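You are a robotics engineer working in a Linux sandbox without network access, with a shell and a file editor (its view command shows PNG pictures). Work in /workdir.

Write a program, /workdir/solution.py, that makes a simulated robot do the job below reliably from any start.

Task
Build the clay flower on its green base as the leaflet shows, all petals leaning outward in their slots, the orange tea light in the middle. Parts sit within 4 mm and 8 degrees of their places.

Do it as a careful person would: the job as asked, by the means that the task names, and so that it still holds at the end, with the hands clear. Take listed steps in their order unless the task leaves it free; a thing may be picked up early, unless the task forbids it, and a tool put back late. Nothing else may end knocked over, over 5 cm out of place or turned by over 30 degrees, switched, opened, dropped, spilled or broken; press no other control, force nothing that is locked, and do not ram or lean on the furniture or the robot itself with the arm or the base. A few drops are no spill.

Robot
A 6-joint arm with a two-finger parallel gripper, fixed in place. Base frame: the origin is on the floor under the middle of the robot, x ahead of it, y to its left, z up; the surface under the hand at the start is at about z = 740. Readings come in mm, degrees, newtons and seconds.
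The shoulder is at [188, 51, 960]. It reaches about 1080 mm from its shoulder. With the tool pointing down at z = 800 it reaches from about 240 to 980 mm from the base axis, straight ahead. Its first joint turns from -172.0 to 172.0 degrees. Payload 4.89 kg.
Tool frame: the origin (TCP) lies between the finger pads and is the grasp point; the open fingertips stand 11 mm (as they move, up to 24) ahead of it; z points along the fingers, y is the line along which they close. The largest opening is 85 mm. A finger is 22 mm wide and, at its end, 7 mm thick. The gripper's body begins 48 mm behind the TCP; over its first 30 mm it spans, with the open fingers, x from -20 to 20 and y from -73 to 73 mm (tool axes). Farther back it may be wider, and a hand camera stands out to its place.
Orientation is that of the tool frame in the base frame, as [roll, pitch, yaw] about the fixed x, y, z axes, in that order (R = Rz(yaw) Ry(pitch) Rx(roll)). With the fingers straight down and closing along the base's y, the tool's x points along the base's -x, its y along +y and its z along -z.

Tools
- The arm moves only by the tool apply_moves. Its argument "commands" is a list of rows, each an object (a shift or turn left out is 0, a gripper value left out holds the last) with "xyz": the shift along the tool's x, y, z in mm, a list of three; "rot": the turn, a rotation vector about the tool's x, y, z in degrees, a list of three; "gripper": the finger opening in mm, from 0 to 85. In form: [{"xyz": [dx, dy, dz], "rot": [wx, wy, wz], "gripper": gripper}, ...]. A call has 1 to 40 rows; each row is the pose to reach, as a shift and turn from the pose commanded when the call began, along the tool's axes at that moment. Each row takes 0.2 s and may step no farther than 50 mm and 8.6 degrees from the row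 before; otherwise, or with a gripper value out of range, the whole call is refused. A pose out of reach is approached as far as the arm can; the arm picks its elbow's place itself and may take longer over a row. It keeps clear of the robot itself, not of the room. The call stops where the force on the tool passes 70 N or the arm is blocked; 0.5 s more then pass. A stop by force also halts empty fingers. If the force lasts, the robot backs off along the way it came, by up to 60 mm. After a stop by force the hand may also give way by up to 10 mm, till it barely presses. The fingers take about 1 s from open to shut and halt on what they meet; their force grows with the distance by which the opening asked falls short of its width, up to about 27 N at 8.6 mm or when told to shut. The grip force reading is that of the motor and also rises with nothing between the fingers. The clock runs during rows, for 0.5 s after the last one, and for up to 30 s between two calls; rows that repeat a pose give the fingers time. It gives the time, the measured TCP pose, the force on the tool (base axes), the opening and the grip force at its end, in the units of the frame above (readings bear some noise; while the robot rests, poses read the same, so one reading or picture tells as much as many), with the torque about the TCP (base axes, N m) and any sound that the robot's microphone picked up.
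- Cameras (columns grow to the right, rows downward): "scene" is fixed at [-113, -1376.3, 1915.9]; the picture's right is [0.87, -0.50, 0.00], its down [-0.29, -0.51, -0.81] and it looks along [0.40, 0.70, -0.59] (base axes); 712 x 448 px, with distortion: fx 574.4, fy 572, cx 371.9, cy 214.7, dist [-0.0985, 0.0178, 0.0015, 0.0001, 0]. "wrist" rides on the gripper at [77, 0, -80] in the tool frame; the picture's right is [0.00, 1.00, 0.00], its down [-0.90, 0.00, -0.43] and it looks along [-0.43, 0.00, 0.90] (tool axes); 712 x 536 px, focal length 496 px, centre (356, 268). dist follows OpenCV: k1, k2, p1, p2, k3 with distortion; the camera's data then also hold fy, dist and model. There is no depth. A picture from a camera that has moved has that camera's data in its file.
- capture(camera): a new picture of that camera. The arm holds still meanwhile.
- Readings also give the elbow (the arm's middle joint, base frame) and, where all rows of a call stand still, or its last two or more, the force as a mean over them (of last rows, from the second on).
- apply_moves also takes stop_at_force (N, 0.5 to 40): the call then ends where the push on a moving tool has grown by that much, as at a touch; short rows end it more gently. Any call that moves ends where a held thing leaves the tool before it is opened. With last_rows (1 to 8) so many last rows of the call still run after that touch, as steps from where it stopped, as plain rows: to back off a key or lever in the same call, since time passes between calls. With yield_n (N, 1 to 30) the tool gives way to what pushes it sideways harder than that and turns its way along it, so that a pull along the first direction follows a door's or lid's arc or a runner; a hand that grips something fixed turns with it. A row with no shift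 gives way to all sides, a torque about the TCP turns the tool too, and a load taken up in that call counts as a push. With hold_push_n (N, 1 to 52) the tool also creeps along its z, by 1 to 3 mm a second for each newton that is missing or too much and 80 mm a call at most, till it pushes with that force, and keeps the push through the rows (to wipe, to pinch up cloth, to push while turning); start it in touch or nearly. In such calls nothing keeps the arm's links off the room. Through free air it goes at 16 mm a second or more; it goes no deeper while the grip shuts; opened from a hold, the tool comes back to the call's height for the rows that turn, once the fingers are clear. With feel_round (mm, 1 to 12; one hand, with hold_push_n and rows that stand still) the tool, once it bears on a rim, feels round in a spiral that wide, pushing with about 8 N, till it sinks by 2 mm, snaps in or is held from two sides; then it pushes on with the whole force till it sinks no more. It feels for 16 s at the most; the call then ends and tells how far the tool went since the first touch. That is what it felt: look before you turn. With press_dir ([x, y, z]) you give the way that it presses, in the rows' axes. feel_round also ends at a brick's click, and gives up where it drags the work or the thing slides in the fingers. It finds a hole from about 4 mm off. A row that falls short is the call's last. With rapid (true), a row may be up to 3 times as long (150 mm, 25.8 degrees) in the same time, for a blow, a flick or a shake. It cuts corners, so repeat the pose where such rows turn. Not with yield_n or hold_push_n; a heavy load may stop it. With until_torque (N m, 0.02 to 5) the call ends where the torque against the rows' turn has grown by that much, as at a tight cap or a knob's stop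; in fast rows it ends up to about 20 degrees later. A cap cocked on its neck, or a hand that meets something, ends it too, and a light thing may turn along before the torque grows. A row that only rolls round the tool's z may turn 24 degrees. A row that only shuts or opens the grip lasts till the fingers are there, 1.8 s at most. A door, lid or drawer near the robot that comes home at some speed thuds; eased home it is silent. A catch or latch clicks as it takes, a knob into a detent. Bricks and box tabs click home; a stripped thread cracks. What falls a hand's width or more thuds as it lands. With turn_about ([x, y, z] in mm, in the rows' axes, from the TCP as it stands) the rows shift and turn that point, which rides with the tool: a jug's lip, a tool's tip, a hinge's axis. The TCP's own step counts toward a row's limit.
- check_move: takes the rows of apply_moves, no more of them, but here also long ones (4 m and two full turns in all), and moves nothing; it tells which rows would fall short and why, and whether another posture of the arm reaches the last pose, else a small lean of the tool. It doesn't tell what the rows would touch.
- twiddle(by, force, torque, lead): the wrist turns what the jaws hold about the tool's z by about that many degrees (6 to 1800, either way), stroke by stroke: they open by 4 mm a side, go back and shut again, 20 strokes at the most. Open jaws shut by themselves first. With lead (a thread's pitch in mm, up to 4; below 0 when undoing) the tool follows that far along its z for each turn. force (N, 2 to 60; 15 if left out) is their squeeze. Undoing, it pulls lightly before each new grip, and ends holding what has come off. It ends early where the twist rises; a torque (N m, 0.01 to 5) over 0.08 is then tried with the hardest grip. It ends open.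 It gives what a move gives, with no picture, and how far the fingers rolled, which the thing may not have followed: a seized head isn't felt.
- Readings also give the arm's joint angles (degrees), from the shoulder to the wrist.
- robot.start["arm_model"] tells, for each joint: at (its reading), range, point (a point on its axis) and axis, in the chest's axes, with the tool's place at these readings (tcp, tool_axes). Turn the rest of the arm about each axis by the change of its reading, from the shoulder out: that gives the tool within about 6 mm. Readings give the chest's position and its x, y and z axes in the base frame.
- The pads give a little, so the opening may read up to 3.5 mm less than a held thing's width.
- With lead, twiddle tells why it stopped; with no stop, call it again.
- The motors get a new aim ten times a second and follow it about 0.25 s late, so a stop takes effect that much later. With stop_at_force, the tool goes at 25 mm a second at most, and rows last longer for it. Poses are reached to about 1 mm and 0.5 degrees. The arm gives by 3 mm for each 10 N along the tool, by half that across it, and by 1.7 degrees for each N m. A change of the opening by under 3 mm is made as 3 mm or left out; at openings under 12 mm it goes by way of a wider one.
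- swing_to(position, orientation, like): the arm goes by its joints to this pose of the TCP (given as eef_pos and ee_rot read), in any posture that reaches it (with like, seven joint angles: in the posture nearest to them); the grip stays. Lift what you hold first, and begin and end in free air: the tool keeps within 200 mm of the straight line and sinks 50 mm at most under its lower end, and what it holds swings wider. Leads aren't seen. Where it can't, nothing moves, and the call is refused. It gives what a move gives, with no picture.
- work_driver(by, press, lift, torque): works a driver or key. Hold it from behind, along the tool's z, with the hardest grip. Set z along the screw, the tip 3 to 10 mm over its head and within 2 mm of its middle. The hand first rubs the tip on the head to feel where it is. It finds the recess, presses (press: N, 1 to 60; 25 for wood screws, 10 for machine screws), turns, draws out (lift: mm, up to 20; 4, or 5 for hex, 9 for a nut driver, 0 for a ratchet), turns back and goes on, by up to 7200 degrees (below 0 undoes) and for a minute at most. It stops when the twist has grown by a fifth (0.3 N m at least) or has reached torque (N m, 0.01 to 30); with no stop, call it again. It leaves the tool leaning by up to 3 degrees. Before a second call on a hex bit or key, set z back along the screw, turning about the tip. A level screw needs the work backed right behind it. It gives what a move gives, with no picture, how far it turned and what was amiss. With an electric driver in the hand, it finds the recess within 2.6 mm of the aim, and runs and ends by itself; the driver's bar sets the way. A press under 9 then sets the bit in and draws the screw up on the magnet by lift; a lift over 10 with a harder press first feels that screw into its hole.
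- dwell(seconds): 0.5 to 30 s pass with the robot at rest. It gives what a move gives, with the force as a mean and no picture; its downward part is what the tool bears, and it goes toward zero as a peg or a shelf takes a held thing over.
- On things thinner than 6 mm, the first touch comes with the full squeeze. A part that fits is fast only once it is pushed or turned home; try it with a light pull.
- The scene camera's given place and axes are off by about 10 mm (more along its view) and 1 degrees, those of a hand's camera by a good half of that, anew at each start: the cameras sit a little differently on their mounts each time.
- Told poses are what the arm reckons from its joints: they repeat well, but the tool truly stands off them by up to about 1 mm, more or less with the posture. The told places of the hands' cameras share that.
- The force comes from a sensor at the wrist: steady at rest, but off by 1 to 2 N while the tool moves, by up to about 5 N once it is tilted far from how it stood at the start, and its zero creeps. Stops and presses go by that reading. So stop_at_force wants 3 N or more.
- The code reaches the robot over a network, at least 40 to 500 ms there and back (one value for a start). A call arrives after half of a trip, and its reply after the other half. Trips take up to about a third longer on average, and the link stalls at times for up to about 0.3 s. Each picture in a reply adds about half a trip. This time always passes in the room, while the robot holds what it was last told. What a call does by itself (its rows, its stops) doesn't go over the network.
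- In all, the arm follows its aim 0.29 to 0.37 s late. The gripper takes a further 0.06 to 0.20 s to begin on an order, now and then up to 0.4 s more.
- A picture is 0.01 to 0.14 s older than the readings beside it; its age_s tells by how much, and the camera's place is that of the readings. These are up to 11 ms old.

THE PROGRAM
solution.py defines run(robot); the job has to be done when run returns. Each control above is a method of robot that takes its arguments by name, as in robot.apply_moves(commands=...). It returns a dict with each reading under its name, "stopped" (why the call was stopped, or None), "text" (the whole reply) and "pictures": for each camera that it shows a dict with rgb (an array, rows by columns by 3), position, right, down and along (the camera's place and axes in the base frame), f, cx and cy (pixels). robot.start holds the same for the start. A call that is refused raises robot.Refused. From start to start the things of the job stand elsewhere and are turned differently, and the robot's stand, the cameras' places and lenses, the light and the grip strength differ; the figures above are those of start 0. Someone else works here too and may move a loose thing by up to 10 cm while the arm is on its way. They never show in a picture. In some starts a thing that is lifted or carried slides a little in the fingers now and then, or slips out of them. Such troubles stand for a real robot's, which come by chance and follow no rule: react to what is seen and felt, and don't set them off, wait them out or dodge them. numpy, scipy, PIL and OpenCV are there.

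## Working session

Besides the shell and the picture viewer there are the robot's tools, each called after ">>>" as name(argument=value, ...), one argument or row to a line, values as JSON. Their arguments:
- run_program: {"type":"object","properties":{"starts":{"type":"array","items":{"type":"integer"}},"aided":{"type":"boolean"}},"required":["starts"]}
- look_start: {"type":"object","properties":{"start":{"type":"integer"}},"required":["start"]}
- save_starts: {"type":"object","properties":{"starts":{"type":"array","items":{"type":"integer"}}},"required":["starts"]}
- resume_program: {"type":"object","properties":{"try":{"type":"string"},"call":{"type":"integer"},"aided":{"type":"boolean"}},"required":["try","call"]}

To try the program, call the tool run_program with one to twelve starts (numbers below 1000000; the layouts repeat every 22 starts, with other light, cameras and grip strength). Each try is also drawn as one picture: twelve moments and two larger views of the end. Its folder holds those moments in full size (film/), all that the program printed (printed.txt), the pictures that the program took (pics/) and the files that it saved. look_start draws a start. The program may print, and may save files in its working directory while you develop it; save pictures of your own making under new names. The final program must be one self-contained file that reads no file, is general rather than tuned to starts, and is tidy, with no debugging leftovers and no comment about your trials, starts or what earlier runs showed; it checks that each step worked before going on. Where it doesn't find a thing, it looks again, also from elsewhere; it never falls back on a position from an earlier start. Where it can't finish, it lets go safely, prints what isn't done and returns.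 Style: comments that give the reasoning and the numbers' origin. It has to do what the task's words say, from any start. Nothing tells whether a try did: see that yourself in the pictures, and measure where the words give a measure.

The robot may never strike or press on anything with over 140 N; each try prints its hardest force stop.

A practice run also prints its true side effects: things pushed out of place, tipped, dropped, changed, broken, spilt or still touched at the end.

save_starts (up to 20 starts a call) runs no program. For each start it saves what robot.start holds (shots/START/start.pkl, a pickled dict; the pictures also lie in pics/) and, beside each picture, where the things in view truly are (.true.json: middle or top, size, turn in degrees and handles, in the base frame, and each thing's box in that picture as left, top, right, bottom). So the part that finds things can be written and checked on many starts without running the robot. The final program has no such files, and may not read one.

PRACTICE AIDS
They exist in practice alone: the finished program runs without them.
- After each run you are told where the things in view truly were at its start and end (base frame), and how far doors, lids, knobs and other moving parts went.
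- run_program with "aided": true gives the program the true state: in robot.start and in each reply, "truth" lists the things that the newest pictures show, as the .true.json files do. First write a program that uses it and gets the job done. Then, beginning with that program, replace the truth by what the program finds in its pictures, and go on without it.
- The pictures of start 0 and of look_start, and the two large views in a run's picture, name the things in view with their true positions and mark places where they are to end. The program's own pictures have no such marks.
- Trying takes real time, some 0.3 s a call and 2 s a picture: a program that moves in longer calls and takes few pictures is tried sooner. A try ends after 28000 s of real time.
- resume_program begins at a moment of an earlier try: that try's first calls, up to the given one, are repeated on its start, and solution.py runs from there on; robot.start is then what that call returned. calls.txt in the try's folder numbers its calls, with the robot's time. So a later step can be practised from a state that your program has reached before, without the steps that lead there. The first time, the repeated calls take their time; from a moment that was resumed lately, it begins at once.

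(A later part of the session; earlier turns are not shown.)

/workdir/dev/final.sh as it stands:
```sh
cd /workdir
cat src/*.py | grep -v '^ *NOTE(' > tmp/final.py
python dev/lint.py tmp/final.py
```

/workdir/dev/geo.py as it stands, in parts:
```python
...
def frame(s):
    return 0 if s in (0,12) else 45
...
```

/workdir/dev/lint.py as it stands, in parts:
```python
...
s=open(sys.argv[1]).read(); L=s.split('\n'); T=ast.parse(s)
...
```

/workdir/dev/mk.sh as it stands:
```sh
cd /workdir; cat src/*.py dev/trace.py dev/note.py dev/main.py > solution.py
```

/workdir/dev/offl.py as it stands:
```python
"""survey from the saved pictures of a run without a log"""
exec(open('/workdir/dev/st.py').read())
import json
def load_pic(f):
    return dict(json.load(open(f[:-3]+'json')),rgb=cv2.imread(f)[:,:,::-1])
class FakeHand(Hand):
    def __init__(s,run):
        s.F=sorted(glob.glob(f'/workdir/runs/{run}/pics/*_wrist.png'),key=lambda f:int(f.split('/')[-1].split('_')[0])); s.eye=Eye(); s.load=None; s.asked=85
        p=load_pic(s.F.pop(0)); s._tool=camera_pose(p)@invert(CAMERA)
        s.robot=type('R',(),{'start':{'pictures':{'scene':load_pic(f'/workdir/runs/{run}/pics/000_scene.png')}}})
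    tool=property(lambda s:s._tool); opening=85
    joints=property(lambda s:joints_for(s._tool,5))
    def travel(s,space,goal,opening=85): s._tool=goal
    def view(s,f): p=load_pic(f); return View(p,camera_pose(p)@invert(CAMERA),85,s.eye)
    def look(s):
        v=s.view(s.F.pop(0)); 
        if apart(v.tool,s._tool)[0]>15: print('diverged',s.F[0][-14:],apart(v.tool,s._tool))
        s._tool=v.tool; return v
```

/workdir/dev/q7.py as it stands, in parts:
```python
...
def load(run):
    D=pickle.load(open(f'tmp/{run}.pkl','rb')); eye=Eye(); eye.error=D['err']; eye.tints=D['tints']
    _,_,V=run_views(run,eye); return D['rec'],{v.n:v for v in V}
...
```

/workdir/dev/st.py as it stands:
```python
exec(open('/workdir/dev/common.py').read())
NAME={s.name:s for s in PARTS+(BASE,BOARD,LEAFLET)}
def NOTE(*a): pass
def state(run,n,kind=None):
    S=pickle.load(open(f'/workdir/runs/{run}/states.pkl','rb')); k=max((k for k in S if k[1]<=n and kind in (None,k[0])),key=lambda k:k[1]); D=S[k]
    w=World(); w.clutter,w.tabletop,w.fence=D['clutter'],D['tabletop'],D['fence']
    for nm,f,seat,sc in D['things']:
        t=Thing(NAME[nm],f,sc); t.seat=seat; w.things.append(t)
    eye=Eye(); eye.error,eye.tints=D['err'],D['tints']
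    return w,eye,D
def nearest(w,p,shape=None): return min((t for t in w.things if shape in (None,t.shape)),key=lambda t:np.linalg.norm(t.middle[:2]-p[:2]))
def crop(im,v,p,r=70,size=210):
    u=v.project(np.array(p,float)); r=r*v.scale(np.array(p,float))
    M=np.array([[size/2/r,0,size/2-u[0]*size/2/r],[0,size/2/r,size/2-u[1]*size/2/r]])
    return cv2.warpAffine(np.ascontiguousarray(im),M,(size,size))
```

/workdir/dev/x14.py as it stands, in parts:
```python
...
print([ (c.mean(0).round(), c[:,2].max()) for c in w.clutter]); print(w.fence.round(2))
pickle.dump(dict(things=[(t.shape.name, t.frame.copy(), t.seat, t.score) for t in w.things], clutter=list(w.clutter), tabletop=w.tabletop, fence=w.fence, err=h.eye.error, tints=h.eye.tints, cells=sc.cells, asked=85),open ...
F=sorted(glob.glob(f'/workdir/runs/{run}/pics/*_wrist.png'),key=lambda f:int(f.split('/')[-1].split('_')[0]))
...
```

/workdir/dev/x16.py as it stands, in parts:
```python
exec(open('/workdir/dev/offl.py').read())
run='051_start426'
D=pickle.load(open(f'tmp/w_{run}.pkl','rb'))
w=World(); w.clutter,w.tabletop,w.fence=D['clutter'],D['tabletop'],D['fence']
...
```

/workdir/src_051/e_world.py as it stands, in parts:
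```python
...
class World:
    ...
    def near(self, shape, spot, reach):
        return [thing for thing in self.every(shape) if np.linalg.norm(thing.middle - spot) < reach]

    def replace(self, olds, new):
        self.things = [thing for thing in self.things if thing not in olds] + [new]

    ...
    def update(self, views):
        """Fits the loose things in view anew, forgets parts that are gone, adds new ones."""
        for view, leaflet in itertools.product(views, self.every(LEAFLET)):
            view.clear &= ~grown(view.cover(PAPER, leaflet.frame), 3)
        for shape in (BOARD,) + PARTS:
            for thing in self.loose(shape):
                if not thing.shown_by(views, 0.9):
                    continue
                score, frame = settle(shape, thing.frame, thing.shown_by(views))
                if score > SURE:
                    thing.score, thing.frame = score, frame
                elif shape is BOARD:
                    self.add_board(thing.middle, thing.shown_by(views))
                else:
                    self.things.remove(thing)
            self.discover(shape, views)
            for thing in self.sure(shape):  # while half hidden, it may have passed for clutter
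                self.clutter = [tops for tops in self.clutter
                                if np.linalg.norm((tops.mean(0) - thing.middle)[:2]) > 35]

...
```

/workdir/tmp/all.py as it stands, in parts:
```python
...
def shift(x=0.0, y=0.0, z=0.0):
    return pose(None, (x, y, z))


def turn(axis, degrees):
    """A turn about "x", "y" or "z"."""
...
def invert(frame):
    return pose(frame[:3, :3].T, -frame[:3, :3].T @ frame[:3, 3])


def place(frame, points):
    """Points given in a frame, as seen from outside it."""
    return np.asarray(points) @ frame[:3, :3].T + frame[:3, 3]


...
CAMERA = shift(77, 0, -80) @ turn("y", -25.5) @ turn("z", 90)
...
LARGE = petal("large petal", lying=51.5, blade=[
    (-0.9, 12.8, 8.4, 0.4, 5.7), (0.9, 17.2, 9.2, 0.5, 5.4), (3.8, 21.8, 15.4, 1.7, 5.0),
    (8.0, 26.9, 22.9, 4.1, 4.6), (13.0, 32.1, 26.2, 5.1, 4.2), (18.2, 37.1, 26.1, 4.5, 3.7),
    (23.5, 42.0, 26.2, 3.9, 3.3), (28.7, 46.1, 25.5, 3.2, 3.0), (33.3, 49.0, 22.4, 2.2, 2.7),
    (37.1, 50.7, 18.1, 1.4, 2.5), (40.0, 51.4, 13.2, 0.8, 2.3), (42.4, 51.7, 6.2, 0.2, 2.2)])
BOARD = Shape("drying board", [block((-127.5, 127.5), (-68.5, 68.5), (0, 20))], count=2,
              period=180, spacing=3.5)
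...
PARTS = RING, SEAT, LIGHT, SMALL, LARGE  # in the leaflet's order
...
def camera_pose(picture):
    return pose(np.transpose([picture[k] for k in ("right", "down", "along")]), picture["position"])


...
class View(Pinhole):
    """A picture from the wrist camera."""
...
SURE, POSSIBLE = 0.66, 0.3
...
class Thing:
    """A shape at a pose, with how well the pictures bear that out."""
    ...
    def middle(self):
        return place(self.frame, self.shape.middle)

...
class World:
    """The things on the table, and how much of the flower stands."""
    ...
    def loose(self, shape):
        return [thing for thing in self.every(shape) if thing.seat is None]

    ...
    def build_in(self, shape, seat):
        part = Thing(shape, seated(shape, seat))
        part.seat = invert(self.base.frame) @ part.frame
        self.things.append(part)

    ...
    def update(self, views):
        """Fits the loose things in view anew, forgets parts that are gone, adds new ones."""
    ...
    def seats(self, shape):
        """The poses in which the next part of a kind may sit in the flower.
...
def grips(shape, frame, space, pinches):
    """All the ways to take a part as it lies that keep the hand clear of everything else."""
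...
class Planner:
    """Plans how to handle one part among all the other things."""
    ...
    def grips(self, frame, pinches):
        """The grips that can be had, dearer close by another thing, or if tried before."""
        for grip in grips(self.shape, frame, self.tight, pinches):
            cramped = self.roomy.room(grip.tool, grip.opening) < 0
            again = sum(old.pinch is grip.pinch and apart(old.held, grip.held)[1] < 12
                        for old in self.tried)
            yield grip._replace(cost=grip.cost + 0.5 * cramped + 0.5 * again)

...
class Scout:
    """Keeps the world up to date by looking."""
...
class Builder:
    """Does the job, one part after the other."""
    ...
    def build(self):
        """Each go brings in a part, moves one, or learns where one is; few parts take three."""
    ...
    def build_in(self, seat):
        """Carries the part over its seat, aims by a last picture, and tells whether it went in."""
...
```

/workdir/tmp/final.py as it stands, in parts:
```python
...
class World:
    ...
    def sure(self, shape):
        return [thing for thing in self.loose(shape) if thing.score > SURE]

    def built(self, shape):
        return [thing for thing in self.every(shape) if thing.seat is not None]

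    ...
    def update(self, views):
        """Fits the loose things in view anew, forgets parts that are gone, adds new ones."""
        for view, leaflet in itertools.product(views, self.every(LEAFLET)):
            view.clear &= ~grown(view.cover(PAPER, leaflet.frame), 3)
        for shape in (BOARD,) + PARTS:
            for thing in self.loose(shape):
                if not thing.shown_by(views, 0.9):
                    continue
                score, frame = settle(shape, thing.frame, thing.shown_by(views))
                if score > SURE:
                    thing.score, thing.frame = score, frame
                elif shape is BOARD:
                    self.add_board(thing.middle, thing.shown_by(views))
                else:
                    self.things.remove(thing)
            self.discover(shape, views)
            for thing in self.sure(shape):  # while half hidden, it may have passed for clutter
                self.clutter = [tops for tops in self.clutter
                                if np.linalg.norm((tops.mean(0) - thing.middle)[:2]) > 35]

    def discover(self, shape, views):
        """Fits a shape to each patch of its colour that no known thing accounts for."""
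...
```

```bash
cd /workdir && sh dev/mk.sh && cat dev/main.py dev/note.py | head -120
```

```text
_run = run
def run(robot):
    rec = Recorder(robot)
    try: _run(rec)
    except Exception: print(traceback.format_exc()[-600:]); dbg(traceback.format_exc())
    rec.save(); pickle.dump(STATES, open('states.pkl', 'wb'))


def NOTE(kind, *a):
    if kind == 'held':
        shape, new, old, hand, view, score = a
        c = shape.middle; T = hand.tool
        dbg('   held fit: d', place(new, c) - place(old, c), 'rot', to_step(new @ invert(old))[3:], 'edge %.2f>%.2f score %.2f' % (
            match(shape, T @ old, [view], False), match(shape, T @ new, [view], False), score), 'w', hand.opening)
    else: dbg('  ', kind, *a)
def _wrap(cls, name, say):
    f = getattr(cls, name)
    def g(self, *a, **k):
        r = f(self, *a, **k)
        rec = self.hand.robot
        dbg('#%d t%.0f' % (getattr(rec, 'n', None) or len(rec.log), self.hand.reply['t']), name, say(self, r, *a, **k)); return r
    setattr(cls, name, g)
def _tilt(f): return '%.0f' % angle_between(f[:3, 2], UP)
_wrap(Builder, 'choose', lambda s, r, *a, **k: (r.shape.name, r.middle.round().tolist(), 'tilt', _tilt(r.frame), 'score %.2f' % r.score))
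_wrap(Builder, 'take', lambda s, r, part, g, *a: '%s toll %.1f cost %.2f lean %.0f cam %.1f width %.1f/%.1f open %.0f' % (r, g.pinch.toll, g.cost, lean(g.tool), g.tool[2, 0], g.width, s.hand.opening, g.opening))
_wrap(Builder, 'build_in', lambda s, r, *a: 'HOLDING' if s.hand.load else len(s.world.flower))
_wrap(Builder, 'set_down', lambda s, r, rel, **k: ('HOLDING' if s.hand.load else s.world.things[-1].middle.round().tolist(), k))
_wrap(Scout, 'search', lambda s, r, shape, near, *a: (shape.name, near))
_wrap(Scout, 'inspect', lambda s, r: '')
_wrap(Scout, 'survey', lambda s, r: ([len([t for t in s.world.every(k) if t.score > SURE]) for k in (BASE,) + PARTS + (BOARD, LEAFLET)], 'calib', to_step(s.hand.eye.error).round(1).tolist(),
      'unsure', [(t.shape.name, t.middle[:2].round().tolist(), round(float(t.score), 2)) for t in s.world.things if t.score <= SURE]))
_wrap(Builder, 'push', lambda s, r, *a: '')
STATES = {}
def _state(b):
    w = b.world
    return dict(things=[(t.shape.name, t.frame.copy(), None if t.seat is None else t.seat.copy(), t.score) for t in w.things], clutter=list(w.clutter), tabletop=w.tabletop, fence=w.fence,
                tool=b.hand.tool, joints=b.hand.joints, err=b.hand.eye.error, tints=b.hand.eye.tints, cells=b.scout.cells, asked=b.hand.asked)
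def _snap(cls, name):
    f = getattr(cls, name)
    def g(self, *a, **k):
        rec = self.hand.robot; STATES[(name, getattr(rec, 'n', None) or len(rec.log))] = _state(self); return f(self, *a, **k)
    setattr(cls, name, g)
_snap(Builder, 'choose'); _snap(Builder, 'handle')
```

>>> run_program(
  starts=[426],
)

```text
start 426: the program ran to its end; ended at 1215 s after 551 calls; force stops 0; side effects: none; picture: runs/052_start426/film.png
truly, at the start (base frame, mm): clay flower base middle [364.0, 607.0, 756.0], turned 99.0 degrees; clay petal ring middle [454.0, 357.0, 755.0], turned 177.0 degrees; clay candle seat middle [673.0, -80.0, 751.0], turned 121.0 degrees; orange tea light middle [872.0, 123.0, 747.0], turned 86.0 degrees; large clay petal middle [544.0, 522.0, 743.0], turned 84.0 degrees; large clay petal middle [623.0, 429.0, 743.0], turned 118.0 degrees; large clay petal middle [546.0, 747.0, 743.0], turned -76.0 degrees; large clay petal middle [566.0, 895.0, 743.0], turned 8.0 degrees; large clay petal middle [758.0, 651.0, 753.0], turned 18.0 degrees; small clay petal middle [533.0, 12.0, 744.0], turned 133.0 degrees; small clay petal middle [592.0, 371.0, 744.0], turned 7.0 degrees; small clay petal middle [787.0, 498.0, 744.0], turned -82.0 degrees; small clay petal middle [741.0, 343.0, 744.0], turned 167.0 degrees; small clay petal middle [699.0, 371.0, 744.0], turned -56.0 degrees; large petal drying board middle [684.0, 684.0, 750.0], turned -91.0 degrees
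truly, at the end (base frame, mm): clay flower base middle [364.0, 607.0, 756.0], turned 99.0 degrees; clay petal ring middle [365.0, 607.0, 776.0], turned 171.0 degrees; clay candle seat middle [365.0, 607.0, 793.0], turned -171.0 degrees; orange tea light middle [366.0, 607.0, 805.0], turned 101.0 degrees; large clay petal middle [422.0, 664.0, 772.0], turned -45.0 degrees; large clay petal middle [286.0, 594.0, 772.0], turned 99.0 degrees; large clay petal middle [329.0, 679.0, 772.0], turned 27.0 degrees; large clay petal middle [437.0, 571.0, 772.0], turned -117.0 degrees; large clay petal middle [354.0, 528.0, 772.0], turned 171.0 degrees; small clay petal middle [386.0, 567.0, 791.0], turned -153.0 degrees; small clay petal middle [325.0, 628.0, 791.0], turned 63.0 degrees; small clay petal middle [334.0, 575.0, 791.0], turned 135.0 degrees; small clay petal middle [373.0, 651.0, 791.0], turned -9.0 degrees; small clay petal middle [410.0, 614.0, 791.0], turned -81.0 degrees; large petal drying board middle [684.0, 684.0, 750.0], turned -91.0 degrees
```

```bash
cd /workdir && ls runs/052_start426; grep -n "^#\|ALERT\|dropped" runs/052_start426/dbg.txt | cut -c1-330 | tail -32; python - <<'EOF'
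import pickle,numpy as np
np.set_printoptions(suppress=True,linewidth=170,precision=1)
S=pickle.load(open('/workdir/runs/052_start426/states.pkl','rb'))
for k in list(S)[-6:]:
    D=S[k]; print(k,[(n,f[:3,3].round().tolist(),round(float(sc),2)) for n,f,seat,sc in D['things'] if seat is None],len(D['clutter']))
EOF
```

```text
calls.txt
dbg.txt
film
film.png
log.pkl
pics
printed.txt
solution.py
states.pkl
100:#341 t753 take True toll 0.0 cost 0.70 lean 35 cam 0.6 width 51.7/51.9 open 72
104:#350 t777 build_in 9
107:#356 t785 inspect 
108:#362 t797 choose ('large petal', [624.0, 429.0, 743.0], 'tilt', '52', 'score 0.87')
110:#369 t814 take True toll 0.0 cost 0.88 lean 40 cam -0.6 width 51.7/51.9 open 72
115:#380 t838 build_in 10
118:#387 t849 inspect 
119:#393 t862 choose ('large petal', [546.0, 747.0, 743.0], 'tilt', '52', 'score 0.79')
121:#399 t877 take True toll 0.0 cost 0.26 lean 0 cam 0.0 width 51.7/51.6 open 72
122:#405 t890 set_down ([525.0, 650.0, 743.0], {'tolerance': 12})
123:#411 t902 choose ('large petal', [526.0, 650.0, 743.0], 'tilt', '53', 'score 0.80')
125:#418 t921 take True toll 0.0 cost 0.39 lean 15 cam 0.3 width 51.7/51.6 open 72
126:#424 t934 set_down ([524.0, 651.0, 744.0], {'tolerance': 12})
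127:#431 t945 choose ('large petal', [524.0, 650.0, 743.0], 'tilt', '52', 'score 0.81')
129:#438 t960 take True toll 0.0 cost 0.56 lean 35 cam 0.6 width 51.7/51.9 open 72
133:#447 t983 build_in 11
136:#453 t993 inspect 
137:#459 t1004 choose ('large petal', [567.0, 894.0, 743.0], 'tilt', '52', 'score 0.78')
139:#465 t1024 take True toll 0.0 cost 0.95 lean 45 cam 0.7 width 51.7/51.6 open 72
140:#471 t1043 set_down ([550.0, 600.0, 743.0], {'tolerance': 12})
141:#478 t1052 choose ('large petal', [551.0, 600.0, 743.0], 'tilt', '52', 'score 0.82')
143:#484 t1071 take True toll 0.0 cost 0.75 lean 40 cam 0.6 width 51.7/51.9 open 72
147:#493 t1093 build_in 12
150:#499 t1102 inspect 
151:#505 t1114 search ('large petal', array([550.47, 600.39, 743.4 ]))
152:#510 t1123 choose ('large petal', [759.0, 651.0, 753.0], 'tilt', '35', 'score 0.81')
154:#516 t1139 take True toll 1.0 cost 1.80 lean 26 cam -0.4 width 55.8/56.1 open 76
155:#522 t1153 set_down ([550.0, 626.0, 744.0], {'tolerance': 12})
156:#529 t1163 choose ('large petal', [550.0, 626.0, 743.0], 'tilt', '52', 'score 0.78')
158:#536 t1178 take True toll 0.0 cost 0.58 lean 35 cam 0.6 width 51.7/51.9 open 72
162:#545 t1203 build_in 13
165:#551 t1214 inspect 
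('choose', 471) [('base', [366.0, 607.0, 740.0], 1.0), ('leaflet', [822.0, 410.0, 740.0], 1.0), ('drying board', [685.0, 684.0, 740.0], 0.77), ('drying board', [664.0, 151.0, 740.0], 0.9), ('tea light', [931.0, -15.0, 756.0], 0.4), ('tea light', [913.0, -14.0, 753.0], 0.36), ('small petal', [147.0, 232.0, 762.0], 0.33), ('large petal', [769.0, 622.0, 741.0], 0.64), ('large petal', [792.0, 666.0, 779.0], 0.5), ('large petal', [534.0, 629.0, 742.0], 1.0)] 14
('handle', 478) [('base', [366.0, 607.0, 740.0], 1.0), ('leaflet', [822.0, 410.0, 740.0], 1.0), ('drying board', [685.0, 685.0, 740.0], 0.84), ('drying board', [664.0, 151.0, 740.0], 0.9), ('tea light', [931.0, -15.0, 756.0], 0.4), ('tea light', [913.0, -14.0, 753.0], 0.36), ('small petal', [147.0, 232.0, 762.0], 0.33), ('large petal', [769.0, 622.0, 741.0], 0.64), ('large petal', [792.0, 666.0, 779.0], 0.5), ('large petal', [534.0, 628.0, 742.0], 0.82)] 14
('choose', 499) [('base', [366.0, 607.0, 740.0], 1.0), ('leaflet', [822.0, 410.0, 740.0], 1.0), ('drying board', [685.0, 685.0, 740.0], 0.84), ('drying board', [664.0, 151.0, 740.0], 0.9), ('tea light', [931.0, -15.0, 756.0], 0.4), ('tea light', [913.0, -14.0, 753.0], 0.36), ('small petal', [147.0, 232.0, 762.0], 0.33), ('large petal', [769.0, 622.0, 741.0], 0.64), ('large petal', [792.0, 666.0, 779.0], 0.5)] 14
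('handle', 510) [('base', [366.0, 607.0, 740.0], 1.0), ('leaflet', [822.0, 410.0, 740.0], 1.0), ('drying board', [684.0, 685.0, 740.0], 0.69), ('drying board', [664.0, 151.0, 740.0], 0.9), ('tea light', [931.0, -15.0, 756.0], 0.4), ('tea light', [913.0, -14.0, 753.0], 0.36), ('small petal', [147.0, 232.0, 762.0], 0.33), ('large petal', [767.0, 621.0, 742.0], 0.81)] 14
('choose', 522) [('base', [366.0, 607.0, 740.0], 1.0), ('leaflet', [822.0, 410.0, 740.0], 1.0), ('drying board', [684.0, 685.0, 740.0], 0.69), ('drying board', [664.0, 151.0, 740.0], 0.9), ('tea light', [931.0, -15.0, 756.0], 0.4), ('tea light', [913.0, -14.0, 753.0], 0.36), ('small petal', [147.0, 232.0, 762.0], 0.33), ('large petal', [566.0, 597.0, 744.0], 1.0)] 14
('handle', 529) [('base', [366.0, 607.0, 740.0], 1.0), ('leaflet', [822.0, 410.0, 740.0], 1.0), ('drying board', [685.0, 686.0, 740.0], 0.77), ('drying board', [664.0, 151.0, 740.0], 0.9), ('tea light', [931.0, -15.0, 756.0], 0.4), ('tea light', [913.0, -14.0, 753.0], 0.36), ('small petal', [147.0, 232.0, 762.0], 0.33), ('large petal', [566.0, 598.0, 742.0], 0.78)] 14
```

```bash
cd /workdir && tail -32 runs/051_start426/calls.txt | tr '\n' ';'; echo; cat src/h_hand.py
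```

```text
479 1060.8 s apply_moves;480 1062.8 s apply_moves;481 1065.3 s apply_moves;482 1068.5 s apply_moves;483 1070.0 s apply_moves;484 1070.2 s capture;485 1073.8 s apply_moves;486 1075.1 s apply_moves;487 1075.4 s capture;488 1082.2 s apply_moves;489 1083.6 s apply_moves;490 1083.8 s capture;491 1086.8 s apply_moves;492 1088.1 s apply_moves;493 1088.4 s capture;494 1091.9 s apply_moves;495 1093.2 s apply_moves;496 1093.4 s capture;497 1097.0 s apply_moves;498 1098.3 s apply_moves;499 1098.6 s capture;500 1101.6 s apply_moves;501 1101.9 s capture;502 1106.5 s apply_moves;503 1107.8 s apply_moves;504 1108.1 s capture;505 1113.0 s apply_moves;506 1114.3 s apply_moves;507 1114.6 s capture;508 1118.2 s apply_moves;509 1118.5 s capture;510 1121.5 s apply_moves;


# ---------------------------------------------------------------- moving the hand

def rows_along(start, path):
    """Rows that follow a finely drawn path, each as long as a row may be."""
    rows = [start]
    for here, ahead in zip(path, path[1:] + [None]):
        if ahead is None or len(line(rows[-1], ahead)) > 1:
            rows += line(rows[-1], here)
    return rows[1:]


class Bumped(Stuck):
    """The hand hasn't got to where it was sent."""


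class Dropped(Stuck):
    """The part has slipped out of the fingers."""


class Hand:
    """The robot's controls in terms of poses."""

    def __init__(self, robot):
        self.robot, self.reply, self.eye = robot, robot.start, Eye()
        self.load = None  # the part in the fingers, with its pose in the tool frame
        self.asked = WIDE  # the opening that was last asked for

    @property
    def tool(self):
        rotation = Rotation.from_euler("xyz", self.reply["ee_rot"], degrees=True)
        return pose(rotation.as_matrix(), self.reply["eef_pos"])

    @property
    def opening(self):
        return self.reply["gripper_width"]

    @property
    def joints(self):
        return np.delete(self.reply["joint angles"], 2)

    @property
    def force(self):
        return np.array(self.reply["force"])

    @property
    def empty(self):
        """Whether the fingers have got to where they were told, with nothing in their way."""
        return self.opening < self.asked + 2

    @property
    def carried(self):
        """The part in the fingers as it stands in the room, in a list of one or none."""
        return [Thing(self.load.shape, self.tool @ self.load.frame)] if self.load else []

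    @property
    def bulk(self):
        """The opening and the points on the load with which the hand goes about."""
        if self.load:
            return self.opening, place(self.load.frame, self.load.shape.skin[::3])
        return WIDE, None

    def follow(self, poses, opening=None, **options):
        """Runs through poses and rests; tells whether nothing stopped the hand.

        The arm settles up to 2 mm off its aim. Rows are reckoned from where it has settled, so
        each call makes good what the last one missed.
        """
        poses, grip = [self.tool] + poses + poses[-1:], {}
        if opening is not None:
            self.asked = grip["gripper"] = float(np.clip(opening, 0, WIDE))
        for first in range(0, len(poses) - 1, 40):
            steps = [to_step(invert(poses[first]) @ row) for row in poses[first + 1:first + 41]]
            rows = [{"xyz": step[:3].tolist(), "rot": step[3:].tolist(), **grip} for step in steps]
            self.reply = self.robot.apply_moves(commands=rows, **options)
            stopped = self.reply["stopped"] or ""
            if self.load and (self.empty or "left the tool" in stopped):
                self.load = None
                raise Dropped("a part has slipped out of the fingers")
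            if stopped:
                return False
        return True

    def move(self, goal, step=10.0):
        return self.follow(line(self.tool, goal, step))

    def rise(self, height):
        return self.move(shift(z=height) @ self.tool)

    def feel(self, goal, force, step=3.0):
        """Goes slowly toward a pose; tells whether it touched something on the way.

        A stop takes effect 1.5 rows late, which adds 5 N for each mm of step.
        """
        return not self.follow(line(self.tool, goal, step), stop_at_force=force)

    def lower(self, goal):
        """Goes down to a pose; tells whether something is in the way.

        The force reading is unsteady in motion, so a touch well short of the pose is tried twice.
        """
        return self.feel(goal, 5) and (apart(self.tool, goal)[0] < 3 or self.feel(goal, 5))

    def grip(self, opening):
        """Sets the fingers; the added rows cover the time that they take to begin."""
        self.follow([self.tool] * 3, opening)

    def let_go(self, opening):
        """Opens the fingers; gives the part as it stood in them."""
        part, self.load = self.carried[0], None
        self.grip(opening)
        return part

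    def travel(self, space, goal, opening=WIDE):
        """Goes to a pose over all that is in the way; an empty hand takes its opening meanwhile."""
        up, across, down = space.route(self.tool, self.joints, goal, self.bulk)
        # Each leg is a call of its own, so that the arm cuts no corner.
        for leg, grip in (up, None), (across, None if self.load else opening), (down, None):
            if max(apart(self.tool, leg[-1])) > 0.5 or grip not in (None, self.asked):
                unhindered = self.follow(rows_along(self.tool, leg), grip)
                if not unhindered or apart(self.tool, leg[-1])[0] > 20:
                    raise Bumped("the arm is held up on its way")

    def look(self):
        picture = self.robot.capture(camera="wrist")["pictures"]["wrist"]
        return View(picture, self.tool, self.opening, self.eye)
```

```bash
cd /workdir && cat > dev/x17.py <<'EOF'
exec(open('/workdir/dev/offl.py').read())
run='051_start426'
D=pickle.load(open(f'tmp/w_{run}.pkl','rb'))
h=FakeHand(run); h.eye.error,h.eye.tints=D['err'],D['tints']
w,eye,D2=state('052_start426',499,'choose')
F=sorted(glob.glob(f'/workdir/runs/{run}/pics/*_wrist.png'),key=lambda f:int(f.split('/')[-1].split('_')[0]))
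def rep(tag):
    print(tag,[(t.shape.name,t.middle.round(1),round(float(t.score),2)) for t in w.things if t.seat is None and t.shape in (LARGE,BOARD)],flush=True)
    part=nearest(w,np.array([758,651,753.]),LARGE)
    P=Planner(w,part); G=list(P.grips(part.frame,LARGE.pinches)); print('  ',len(G),flush=True)
rep('')
for i in range(-8,0,2):
    V=[h.view(f) for f in F[i:][:2]]; w.update(V); rep(F[i][-14:])
# all pairs of the failed run from the first large petal on
w=World(); w.clutter,w.tabletop,w.fence=D['clutter'],D['tabletop'],D['fence']
for nm,f,seat,sc in D['things']:
    t=Thing(NAME[nm],f,sc); t.seat=seat; w.things.append(t)
for sh in PARTS[:-1]:
    w.things=[t for t in w.things if t.shape is not sh]
    for k in range(sh.count): w.build_in(sh,w.seats(sh)[0])
print([f.split('/')[-1][:3] for f in F[-42:]])
N={f.split('/')[-1][:3]:f for f in F}
for a in [F[-39:-37],[N['417'],N['421']],[N['447'],N['450']],[N['467'],N['470']],[N['496'],N['499']],[N['516'],N['519']],F[-8:-6],F[-6:-4],F[-4:-2]]:
    w.update([h.view(f) for f in a]); print(a[0][-14:],[(t.shape.name,t.middle.round(1),round(float(t.score),2)) for t in w.things if np.linalg.norm(t.middle-(758,651,753))<130],flush=True)
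EOF
timeout 500 python -u dev/x17.py | cut -c1-700
```

```text
 [('drying board', array([685.1, 685.5, 750. ]), 0.84), ('drying board', array([664.3, 151.1, 750. ]), 0.9), ('large petal', array([760.3, 650.9, 752.6]), 0.64), ('large petal', array([762.1, 654.3, 774.5]), 0.5)]
   0
/544_wrist.png [('drying board', array([683.6, 684.9, 750. ]), 0.68), ('drying board', array([664.3, 151.1, 750. ]), 0.9), ('large petal', array([758.4, 650.9, 753.3]), 0.85), ('large petal', array([361.2, 531.6, 792.8]), 0.51), ('large petal', array([353.5, 527.7, 772. ]), 0.73)]
   16
/550_wrist.png [('drying board', array([683.6, 684.9, 750. ]), 0.68), ('drying board', array([664.3, 151.1, 750. ]), 0.9), ('large petal', array([758.6, 650.7, 752.8]), 0.83), ('large petal', array([361.2, 531.6, 792.8]), 0.51), ('large petal', array([353.5, 527.7, 772. ]), 0.73)]
   16
/556_wrist.png [('drying board', array([684.3, 684.6, 750. ]), 0.78), ('drying board', array([664.3, 151.1, 750. ]), 0.9), ('large petal', array([758.8, 650.7, 753. ]), 0.84), ('large petal', array([361.2, 531.6, 792.8]), 0.51), ('large petal', array([353.5, 527.7, 772. ]), 0.73)]
   16
/562_wrist.png [('drying board', array([684.3, 684.6, 750. ]), 0.78), ('drying board', array([664.3, 151.1, 750. ]), 0.9), ('large petal', array([758.7, 650.2, 753.5]), 0.8), ('large petal', array([361.2, 531.6, 792.8]), 0.51), ('large petal', array([353.5, 527.7, 772. ]), 0.73)]
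   19
['366', '373', '381', '383', '387', '389', '393', '401', '409', '412', '417', '421', '424', '431', '440', '443', '447', '450', '453', '467', '470', '474', '482', '491', '493', '496', '499', '502', '516', '519', '522', '530', '538', '541', '544', '547', '550', '554', '556', '559', '562', '564']
/383_wrist.png [('drying board', array([683.4, 686.2, 750. ]), 0.99), ('large petal', array([757.6, 649.9, 754.7]), 0.82)]
/417_wrist.png [('drying board', array([683.4, 686.2, 750. ]), 0.99), ('large petal', array([757.6, 649.9, 754.7]), 0.82)]
/447_wrist.png [('drying board', array([685.2, 683.5, 750. ]), 0.71), ('large petal', array([757.6, 649.9, 754.7]), 0.82)]
/467_wrist.png [('drying board', array([685.3, 683.6, 750. ]), 0.98), ('large petal', array([757.6, 649.9, 754.7]), 0.82)]
/496_wrist.png [('drying board', array([686.1, 683.7, 750. ]), 0.82), ('large petal', array([757.6, 649.9, 754.7]), 0.82)]
/516_wrist.png [('drying board', array([684.8, 685.3, 750. ]), 0.91), ('large petal', array([757.6, 649.9, 754.7]), 0.82)]
/544_wrist.png [('drying board', array([683.6, 684.9, 750. ]), 0.68), ('large petal', array([758.3, 650.7, 753.6]), 0.84)]
/550_wrist.png [('drying board', array([683.6, 684.9, 750. ]), 0.68), ('large petal', array([758.6, 650.7, 752.8]), 0.83)]
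/556_wrist.png [('drying board', array([684.3, 684.6, 750. ]), 0.78), ('large petal', array([758.8, 650.7, 753. ]), 0.84)]
```

```bash
cd /workdir && cat > dev/x18.py <<'EOF'
exec(open('/workdir/dev/offl.py').read())
run=sys.argv[1]
class Fake(FakeHand):
    opening=85; force=np.zeros(3); empty=False
    def move(s,goal,step=10): s._tool=goal; return True
    def feel(s,goal,force,step=3): s._tool=shift(z=6)@goal if step<2 else goal; return False
    def grip(s,o): s.opening=o+12 if o<s.opening else o
    def travel(s,space,goal,opening=85):
        s._tool=goal
        if not s.load: s.opening=opening
    def view(s,f): p=load_pic(f); return View(p,camera_pose(p)@invert(CAMERA),s.opening,s.eye)
b=Builder.__new__(Builder); b.hand,b.world=Fake(run),World(); b.scout=Scout(b.hand,b.world); b.tried,b.pushes,b.last_seen,b.last_grip=[],0,None,None
_u=World.update
def upd(w,views):
    _u(w,views); print(b.hand.F[0][-14:] if b.hand.F else '',[(t.shape.name[:7],t.middle.round().tolist(),round(float(t.score),2)) for t in w.things if np.linalg.norm(t.middle-(758,651,753))<130],flush=True)
World.update=upd
try: b.build()
except Exception as e: print('END',repr(e))
w=b.world
pickle.dump(dict(things=[(t.shape.name, t.frame.copy(), t.seat, t.score) for t in w.things], clutter=list(w.clutter), tabletop=w.tabletop, fence=w.fence, err=b.hand.eye.error, tints=b.hand.eye.tints, cells=b.scout.cells, asked=85),open('tmp/w_%s.pkl'%run,'wb'))
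EOF
timeout 570 python -u dev/x18.py 051_start426 2>&1 | cut -c1-260 | awk 'NR<70'
```

```text
/059_wrist.png [('drying ', [683.0, 686.0, 750.0], 1.0), ('large p', [758.0, 650.0, 755.0], 0.82)]
/067_wrist.png [('drying ', [683.0, 686.0, 750.0], 1.0), ('large p', [758.0, 650.0, 755.0], 0.82)]
/075_wrist.png [('drying ', [683.0, 686.0, 750.0], 0.99), ('large p', [758.0, 650.0, 755.0], 0.82)]
/083_wrist.png [('drying ', [683.0, 686.0, 750.0], 0.99), ('large p', [758.0, 650.0, 755.0], 0.82)]
/090_wrist.png [('drying ', [683.0, 686.0, 750.0], 0.99), ('large p', [758.0, 650.0, 755.0], 0.82)]
diverged /111_wrist.png (np.float64(48.20737244313626), np.float64(14.94535681466069))
diverged /116_wrist.png (np.float64(196.67506407116937), np.float64(120.50109069963418))
/122_wrist.png [('drying ', [683.0, 686.0, 750.0], 0.99), ('large p', [758.0, 650.0, 755.0], 0.82)]
diverged /142_wrist.png (np.float64(48.77115834930743), np.float64(15.16329597910055))
diverged /147_wrist.png (np.float64(197.0478042717129), np.float64(120.24985074393565))
/155_wrist.png [('drying ', [683.0, 686.0, 750.0], 0.99), ('large p', [758.0, 650.0, 755.0], 0.82)]
diverged /175_wrist.png (np.float64(48.26496647698509), np.float64(14.971698224485381))
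diverged /179_wrist.png (np.float64(196.5157871733228), np.float64(120.33305136030839))
/185_wrist.png [('drying ', [683.0, 686.0, 750.0], 0.99), ('large p', [758.0, 650.0, 755.0], 0.82)]
diverged /206_wrist.png (np.float64(48.2875492959221), np.float64(15.218486856039926))
diverged /210_wrist.png (np.float64(196.37878301713417), np.float64(120.74531137017978))
/218_wrist.png [('drying ', [683.0, 686.0, 750.0], 0.99), ('large p', [758.0, 650.0, 755.0], 0.82)]
diverged /237_wrist.png (np.float64(167.39633120364172), np.float64(82.78440193300254))
diverged /241_wrist.png (np.float64(95.7982634198175), np.float64(66.72912852002811))
/247_wrist.png [('drying ', [683.0, 686.0, 750.0], 0.83), ('large p', [758.0, 650.0, 755.0], 0.82)]
diverged /268_wrist.png (np.float64(48.54492526554479), np.float64(15.016241933496149))
diverged /272_wrist.png (np.float64(196.27186066958635), np.float64(120.49042976267107))
/276_wrist.png [('drying ', [683.0, 686.0, 750.0], 0.83), ('large p', [758.0, 650.0, 755.0], 0.82)]
/298_wrist.png [('drying ', [683.0, 686.0, 750.0], 0.83), ('large p', [758.0, 650.0, 755.0], 0.82)]
diverged /317_wrist.png (np.float64(95.90864805927448), np.float64(66.3472382429784))
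diverged /320_wrist.png (np.float64(167.27762680760614), np.float64(82.75662079883384))
/327_wrist.png [('drying ', [685.0, 686.0, 750.0], 0.76), ('large p', [758.0, 651.0, 755.0], 0.87)]
/332_wrist.png [('drying ', [685.0, 686.0, 750.0], 0.76), ('large p', [758.0, 651.0, 755.0], 0.87)]
/338_wrist.png [('drying ', [684.0, 685.0, 750.0], 0.71), ('large p', [758.0, 651.0, 755.0], 0.87)]
/345_wrist.png [('drying ', [684.0, 685.0, 750.0], 0.71), ('large p', [758.0, 653.0, 753.0], 0.79)]
diverged /362_wrist.png (np.float64(249.24353985487423), np.float64(45.18102632886274))
diverged /366_wrist.png (np.float64(126.3254526443047), np.float64(45.53534873300407))
/366_wrist.png [('drying ', [684.0, 685.0, 750.0], 0.71), ('large p', [758.0, 653.0, 753.0], 0.79)]
diverged /373_wrist.png (np.float64(78.6284677906757), np.float64(55.35296072548859))
diverged /381_wrist.png (np.float64(174.38654671103356), np.float64(114.16556033711038))
/381_wrist.png [('drying ', [684.0, 685.0, 750.0], 0.71), ('large p', [758.0, 653.0, 753.0], 0.79)]
diverged /383_wrist.png (np.float64(208.0289990130135), np.float64(51.60900147846601))
diverged /387_wrist.png (np.float64(183.16581931420365), np.float64(12.877263583199618))
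diverged /389_wrist.png (np.float64(163.74118910072852), np.float64(30.29145531004433))
/389_wrist.png [('drying ', [684.0, 685.0, 750.0], 0.71), ('large p', [758.0, 653.0, 753.0], 0.79)]
diverged /393_wrist.png (np.float64(222.4996859031973), np.float64(76.17342796261812))
diverged /401_wrist.png (np.float64(296.9002146879654), np.float64(101.93655401286487))
/401_wrist.png [('drying ', [685.0, 685.0, 750.0], 0.86), ('large p', [775.0, 663.0, 745.0], 0.54), ('large p', [760.0, 651.0, 753.0], 0.62)]
diverged /409_wrist.png (np.float64(388.0442126066363), np.float64(26.59071153662441))
diverged /412_wrist.png (np.float64(36.17685458581808), np.float64(44.98036058920101))
/412_wrist.png [('drying ', [686.0, 683.0, 750.0], 0.69), ('large p', [775.0, 663.0, 745.0], 0.54), ('large p', [760.0, 651.0, 753.0], 0.62)]
diverged /417_wrist.png (np.float64(432.0702757569097), np.float64(52.239539384960544))
diverged /421_wrist.png (np.float64(253.06946124630247), np.float64(66.50929611488829))
/421_wrist.png [('drying ', [686.0, 683.0, 750.0], 0.69), ('large p', [775.0, 663.0, 745.0], 0.54), ('large p', [760.0, 651.0, 753.0], 0.62)]
diverged /424_wrist.png (np.float64(285.4976983157888), np.float64(86.6095683044885))
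diverged /431_wrist.png (np.float64(430.0414875915557), np.float64(28.737736046284898))
/431_wrist.png [('drying ', [685.0, 686.0, 750.0], 0.87), ('large p', [775.0, 663.0, 745.0], 0.54), ('large p', [760.0, 651.0, 753.0], 0.62)]
diverged /440_wrist.png (np.float64(451.94517313089494), np.float64(30.839455811993655))
diverged /443_wrist.png (np.float64(347.69326517636193), np.float64(64.59994100521476))
/443_wrist.png [('drying ', [685.0, 686.0, 750.0], 0.87), ('large p', [775.0, 663.0, 745.0], 0.54), ('large p', [760.0, 651.0, 753.0], 0.62)]
diverged /447_wrist.png (np.float64(532.3802751366154), np.float64(99.79949231478395))
diverged /450_wrist.png (np.float64(426.6724854674974), np.float64(58.321364871495064))
/450_wrist.png [('drying ', [685.0, 684.0, 750.0], 0.86), ('large p', [775.0, 663.0, 745.0], 0.54), ('large p', [760.0, 651.0, 753.0], 0.62)]
diverged /453_wrist.png (np.float64(765.9566768110531), np.float64(126.95886209463637))
diverged /467_wrist.png (np.float64(803.9137123042345), np.float64(16.935153692966058))
/467_wrist.png [('drying ', [685.0, 684.0, 750.0], 0.86), ('large p', [775.0, 663.0, 745.0], 0.54), ('large p', [760.0, 651.0, 753.0], 0.62)]
diverged /470_wrist.png (np.float64(540.8297441501621), np.float64(24.811670550032485))
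diverged /474_wrist.png (np.float64(330.814433883072), np.float64(60.59885865239012))
/474_wrist.png [('drying ', [685.0, 684.0, 750.0], 0.98), ('large p', [775.0, 663.0, 745.0], 0.54), ('large p', [760.0, 651.0, 753.0], 0.62)]
diverged /482_wrist.png (np.float64(671.2243734991943), np.float64(89.28502825123648))
diverged /491_wrist.png (np.float64(755.6394720051977), np.float64(56.06369855491218))
/491_wrist.png [('drying ', [685.0, 684.0, 750.0], 0.98), ('large p', [775.0, 663.0, 745.0], 0.54), ('large p', [760.0, 651.0, 753.0], 0.62)]
diverged /493_wrist.png (np.float64(789.1230992877628), np.float64(23.419828821574562))
diverged /496_wrist.png (np.float64(862.4237779826892), np.float64(66.25578295249775))
```

```bash
cd /workdir && cat > dev/x19.py <<'EOF'
exec(open('/workdir/dev/offl.py').read())
run='051_start426'
D=pickle.load(open(f'tmp/w_426end.pkl','rb'))
h=FakeHand(run); h.eye.error,h.eye.tints=D['err'],D['tints']
F=sorted(glob.glob(f'/workdir/runs/{run}/pics/*_wrist.png'),key=lambda f:int(f.split('/')[-1].split('_')[0]))
N={f.split('/')[-1][:3]:f for f in F}
for first in [('389','393')],[('366','373')],[('373','381')],[('381','383')],[('383','387')],[('387','389')],[('358','362')],[('362','366')]:
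    if any(n not in N for n in first[0]): continue
    w=World(); w.clutter,w.tabletop,w.fence=D['clutter'],D['tabletop'],D['fence']
    for nm,f,seat,sc in D['things']:
        t=Thing(NAME[nm],f,sc); t.seat=seat; w.things.append(t)
    for k,a in enumerate(first+[('544','547'),('550','554')]):
        w.update([h.view(N[n]) for n in a]); T=[t for t in w.loose(LARGE) if np.linalg.norm(t.middle-(758,651,753))<130]
        print(a,[(t.middle.round(1),round(float(t.score),2)) for t in T],len(list(Planner(w,T[0]).grips(T[0].frame,LARGE.pinches))) if T else '',flush=True)
        if len(T)==1 and k==0 and T[0].score>SURE: break
EOF
timeout 570 python -u dev/x19.py 2>&1 | cut -c1-260
```

```text
('389', '393') [(array([774.8, 662.6, 744.7]), 0.54), (array([760.1, 651.3, 753.1]), 0.62)] 0
('544', '547') [(array([758.7, 651.1, 752.8]), 0.84), (array([758.4, 650.8, 753.3]), 0.84)] 0
('550', '554') [(array([758.6, 650.7, 752.8]), 0.83), (array([758.6, 650.7, 752.8]), 0.83)] 0
('366', '373') [(array([758.7, 650.2, 753.5]), 0.8)] 19
('373', '381') [(array([758.7, 650.2, 753.5]), 0.8)] 19
('381', '383') [(array([758.7, 650.2, 753.5]), 0.8)] 19
('383', '387') [(array([758.7, 650.2, 753.5]), 0.8)] 19
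('387', '389') [(array([774.8, 662.6, 744.7]), 0.54), (array([760.1, 651.3, 753.1]), 0.62)] 0
('544', '547') [(array([758.7, 651.1, 752.8]), 0.84), (array([758.4, 650.8, 753.3]), 0.84)] 0
('550', '554') [(array([758.6, 650.7, 752.8]), 0.83), (array([758.6, 650.7, 752.8]), 0.83)] 0
('358', '362') [(array([758.7, 650.2, 753.5]), 0.8)] 19
('362', '366') [(array([758.7, 650.2, 753.5]), 0.8)] 19
```

```bash
cd /workdir && python - <<'EOF'
p='src/e_world.py'; s=open(p).read()
old="""                if score > SURE:
                    thing.score, thing.frame = score, frame
                elif shape is BOARD:
"""
new="""                if score > SURE:
                    thing.score, thing.frame = score, frame
                    # Two doubtful fits of one part may both settle on it, and block each other.
                    same = self.near(shape, thing.middle, shape.size / 4)
                    if sum(other.score > SURE for other in same) > 1:
                        self.things.remove(thing)
                elif shape is BOARD:
"""
assert old in s; open(p,'w').write(s.replace(old,new))
EOF
timeout 280 python -u dev/x19.py 2>&1 | cut -c1-260 | head -3
cat > dev/x20.py <<'EOF'
exec(open('/workdir/dev/st.py').read())
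n=0
for p in sorted(glob.glob('runs/0[3-5]*/states.pkl')):
    S=pickle.load(open(p,'rb')); seen=set()
    for k,D in S.items():
        if k[0]!='handle': continue
        n+=1
        T=[(nm,place(f,NAME[nm].middle),seat,sc) for nm,f,seat,sc in D['things'] if NAME[nm] in PARTS]
        cam=place(D['tool'],CAMERA[:3,3]); 
        L=[t for t in T if t[2] is None]
        if not L: continue
        # the part is the loose thing nearest to the camera's aim
        aim=(D['tool']@CAMERA@turn('x',7)@shift(z=230))[:3,3]
        part=min(L,key=lambda t:np.linalg.norm(t[1]-aim)-20*(t[3]>SURE))
        for t in L:
            d=np.linalg.norm((t[1]-part[1])[:2])
            if t is not part and ((t[3]<=SURE and d<60) or d<25):
                cnt=sum(u[0]==t[0] and u[3]>SURE for u in T)
                print(p[5:17],k[1],part[0],part[1].round(),'| %s %.2f d %.0f known %d'%(t[0],t[3],d,cnt))
print(n)
EOF
python dev/x20.py | tail -50
```

```text
('389', '393') [(array([774.8, 662.6, 744.7]), 0.54), (array([760.1, 651.3, 753.1]), 0.62)] 0
('544', '547') [(array([758.7, 651.1, 752.8]), 0.84)] 16
('550', '554') [(array([758.6, 650.7, 752.8]), 0.83)] 16
030_start72/ 261 small petal [650. 601. 744.] | small petal 0.50 d 26 known 5
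030_start72/ 278 small petal [650. 600. 743.] | small petal 0.50 d 27 known 5
031_start3/s 1210 tea light [-99. 480. 761.] | small petal 0.36 d 19 known 4
031_start3/s 1210 tea light [-99. 480. 761.] | small petal 0.38 d 22 known 4
031_start3/s 1210 tea light [-99. 480. 761.] | small petal 0.30 d 53 known 4
042_start271 384 tea light [-139.  487.  760.] | tea light 0.36 d 28 known 1
042_start271 384 tea light [-139.  487.  760.] | tea light 0.33 d 41 known 1
043_start0/s 222 tea light [778. -65. 746.] | small petal 0.42 d 13 known 5
043_start0/s 299 tea light [778. -65. 747.] | small petal 0.50 d 10 known 5
043_start0/s 521 tea light [778. -66. 746.] | small petal 0.51 d 2 known 5
046_start5/s 177 ring [677. 503. 775.] | small petal 0.37 d 50 known 4
596
```

```bash
cd /workdir && python - <<'EOF'
p='src/e_world.py'; s=open(p).read()
old="""            self.discover(shape, views)
            for thing in self.sure(shape):"""
new="""            self.discover(shape, views)
            if len(self.built(shape) + self.sure(shape)) >= shape.count:  # the rest is chance
                self.things = [thing for thing in self.things
                               if thing.shape is not shape or thing.score > SURE]
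            for thing in self.sure(shape):"""
assert old in s; open(p,'w').write(s.replace(old,new))
EOF
sed -n '/def update/,/def discover/p' src/e_world.py; grep -n "things.remove\|\.score = \|\.score, " src/*.py; sh dev/final.sh && cp tmp/final.py solution.py && md5sum solution.py && wc -l solution.py
```

```text
    def update(self, views):
        """Fits the loose things in view anew, forgets parts that are gone, adds new ones."""
        for view, leaflet in itertools.product(views, self.every(LEAFLET)):
            view.clear &= ~grown(view.cover(PAPER, leaflet.frame), 3)
        for shape in (BOARD,) + PARTS:
            for thing in self.loose(shape):
                if not thing.shown_by(views, 0.9):
                    continue
                score, frame = settle(shape, thing.frame, thing.shown_by(views))
                if score > SURE:
                    thing.score, thing.frame = score, frame
                    # Two doubtful fits of one part may both settle on it, and block each other.
                    same = self.near(shape, thing.middle, shape.size / 4)
                    if sum(other.score > SURE for other in same) > 1:
                        self.things.remove(thing)
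                elif shape is BOARD:
                    self.add_board(thing.middle, thing.shown_by(views))
                else:
                    self.things.remove(thing)
            self.discover(shape, views)
            if len(self.built(shape) + self.sure(shape)) >= shape.count:  # the rest is chance
                self.things = [thing for thing in self.things
                               if thing.shape is not shape or thing.score > SURE]
            for thing in self.sure(shape):  # while half hidden, it may have passed for clutter
                self.clutter = [tops for tops in self.clutter
                                if np.linalg.norm((tops.mean(0) - thing.middle)[:2]) > 35]

    def discover(self, shape, views):
src/e_world.py:27:        self.shape, self.frame, self.score = shape, frame, score
src/e_world.py:111:                    thing.score, thing.frame = score, frame
src/e_world.py:115:                        self.things.remove(thing)
src/e_world.py:119:                    self.things.remove(thing)
src/e_world.py:149:            new.score = min(score, 0.5)
src/i_scout.py:86:            self.world.things.remove(self.world.base)
src/i_scout.py:149:            world.things.remove(part)  # out of reach, so not a part of this job
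src/i_scout.py:151:                   key=lambda part: part.score, default=None)
src/i_scout.py:157:                part.score, part.frame = max(fits, key=lambda fit: fit[0])
src/i_scout.py:186:            part.seat, part.score = None, POSSIBLE
src/j_job.py:136:                           key=lambda part: part.score, default=None)
src/j_job.py:179:        self.world.things.remove(part)
no doc __init__ 15
no doc __init__ 7
no doc __init__ 6
no doc __init__ 11
2069 lines
97371400dcf88b20636bd77f4846c065  solution.py
2068 solution.py
```

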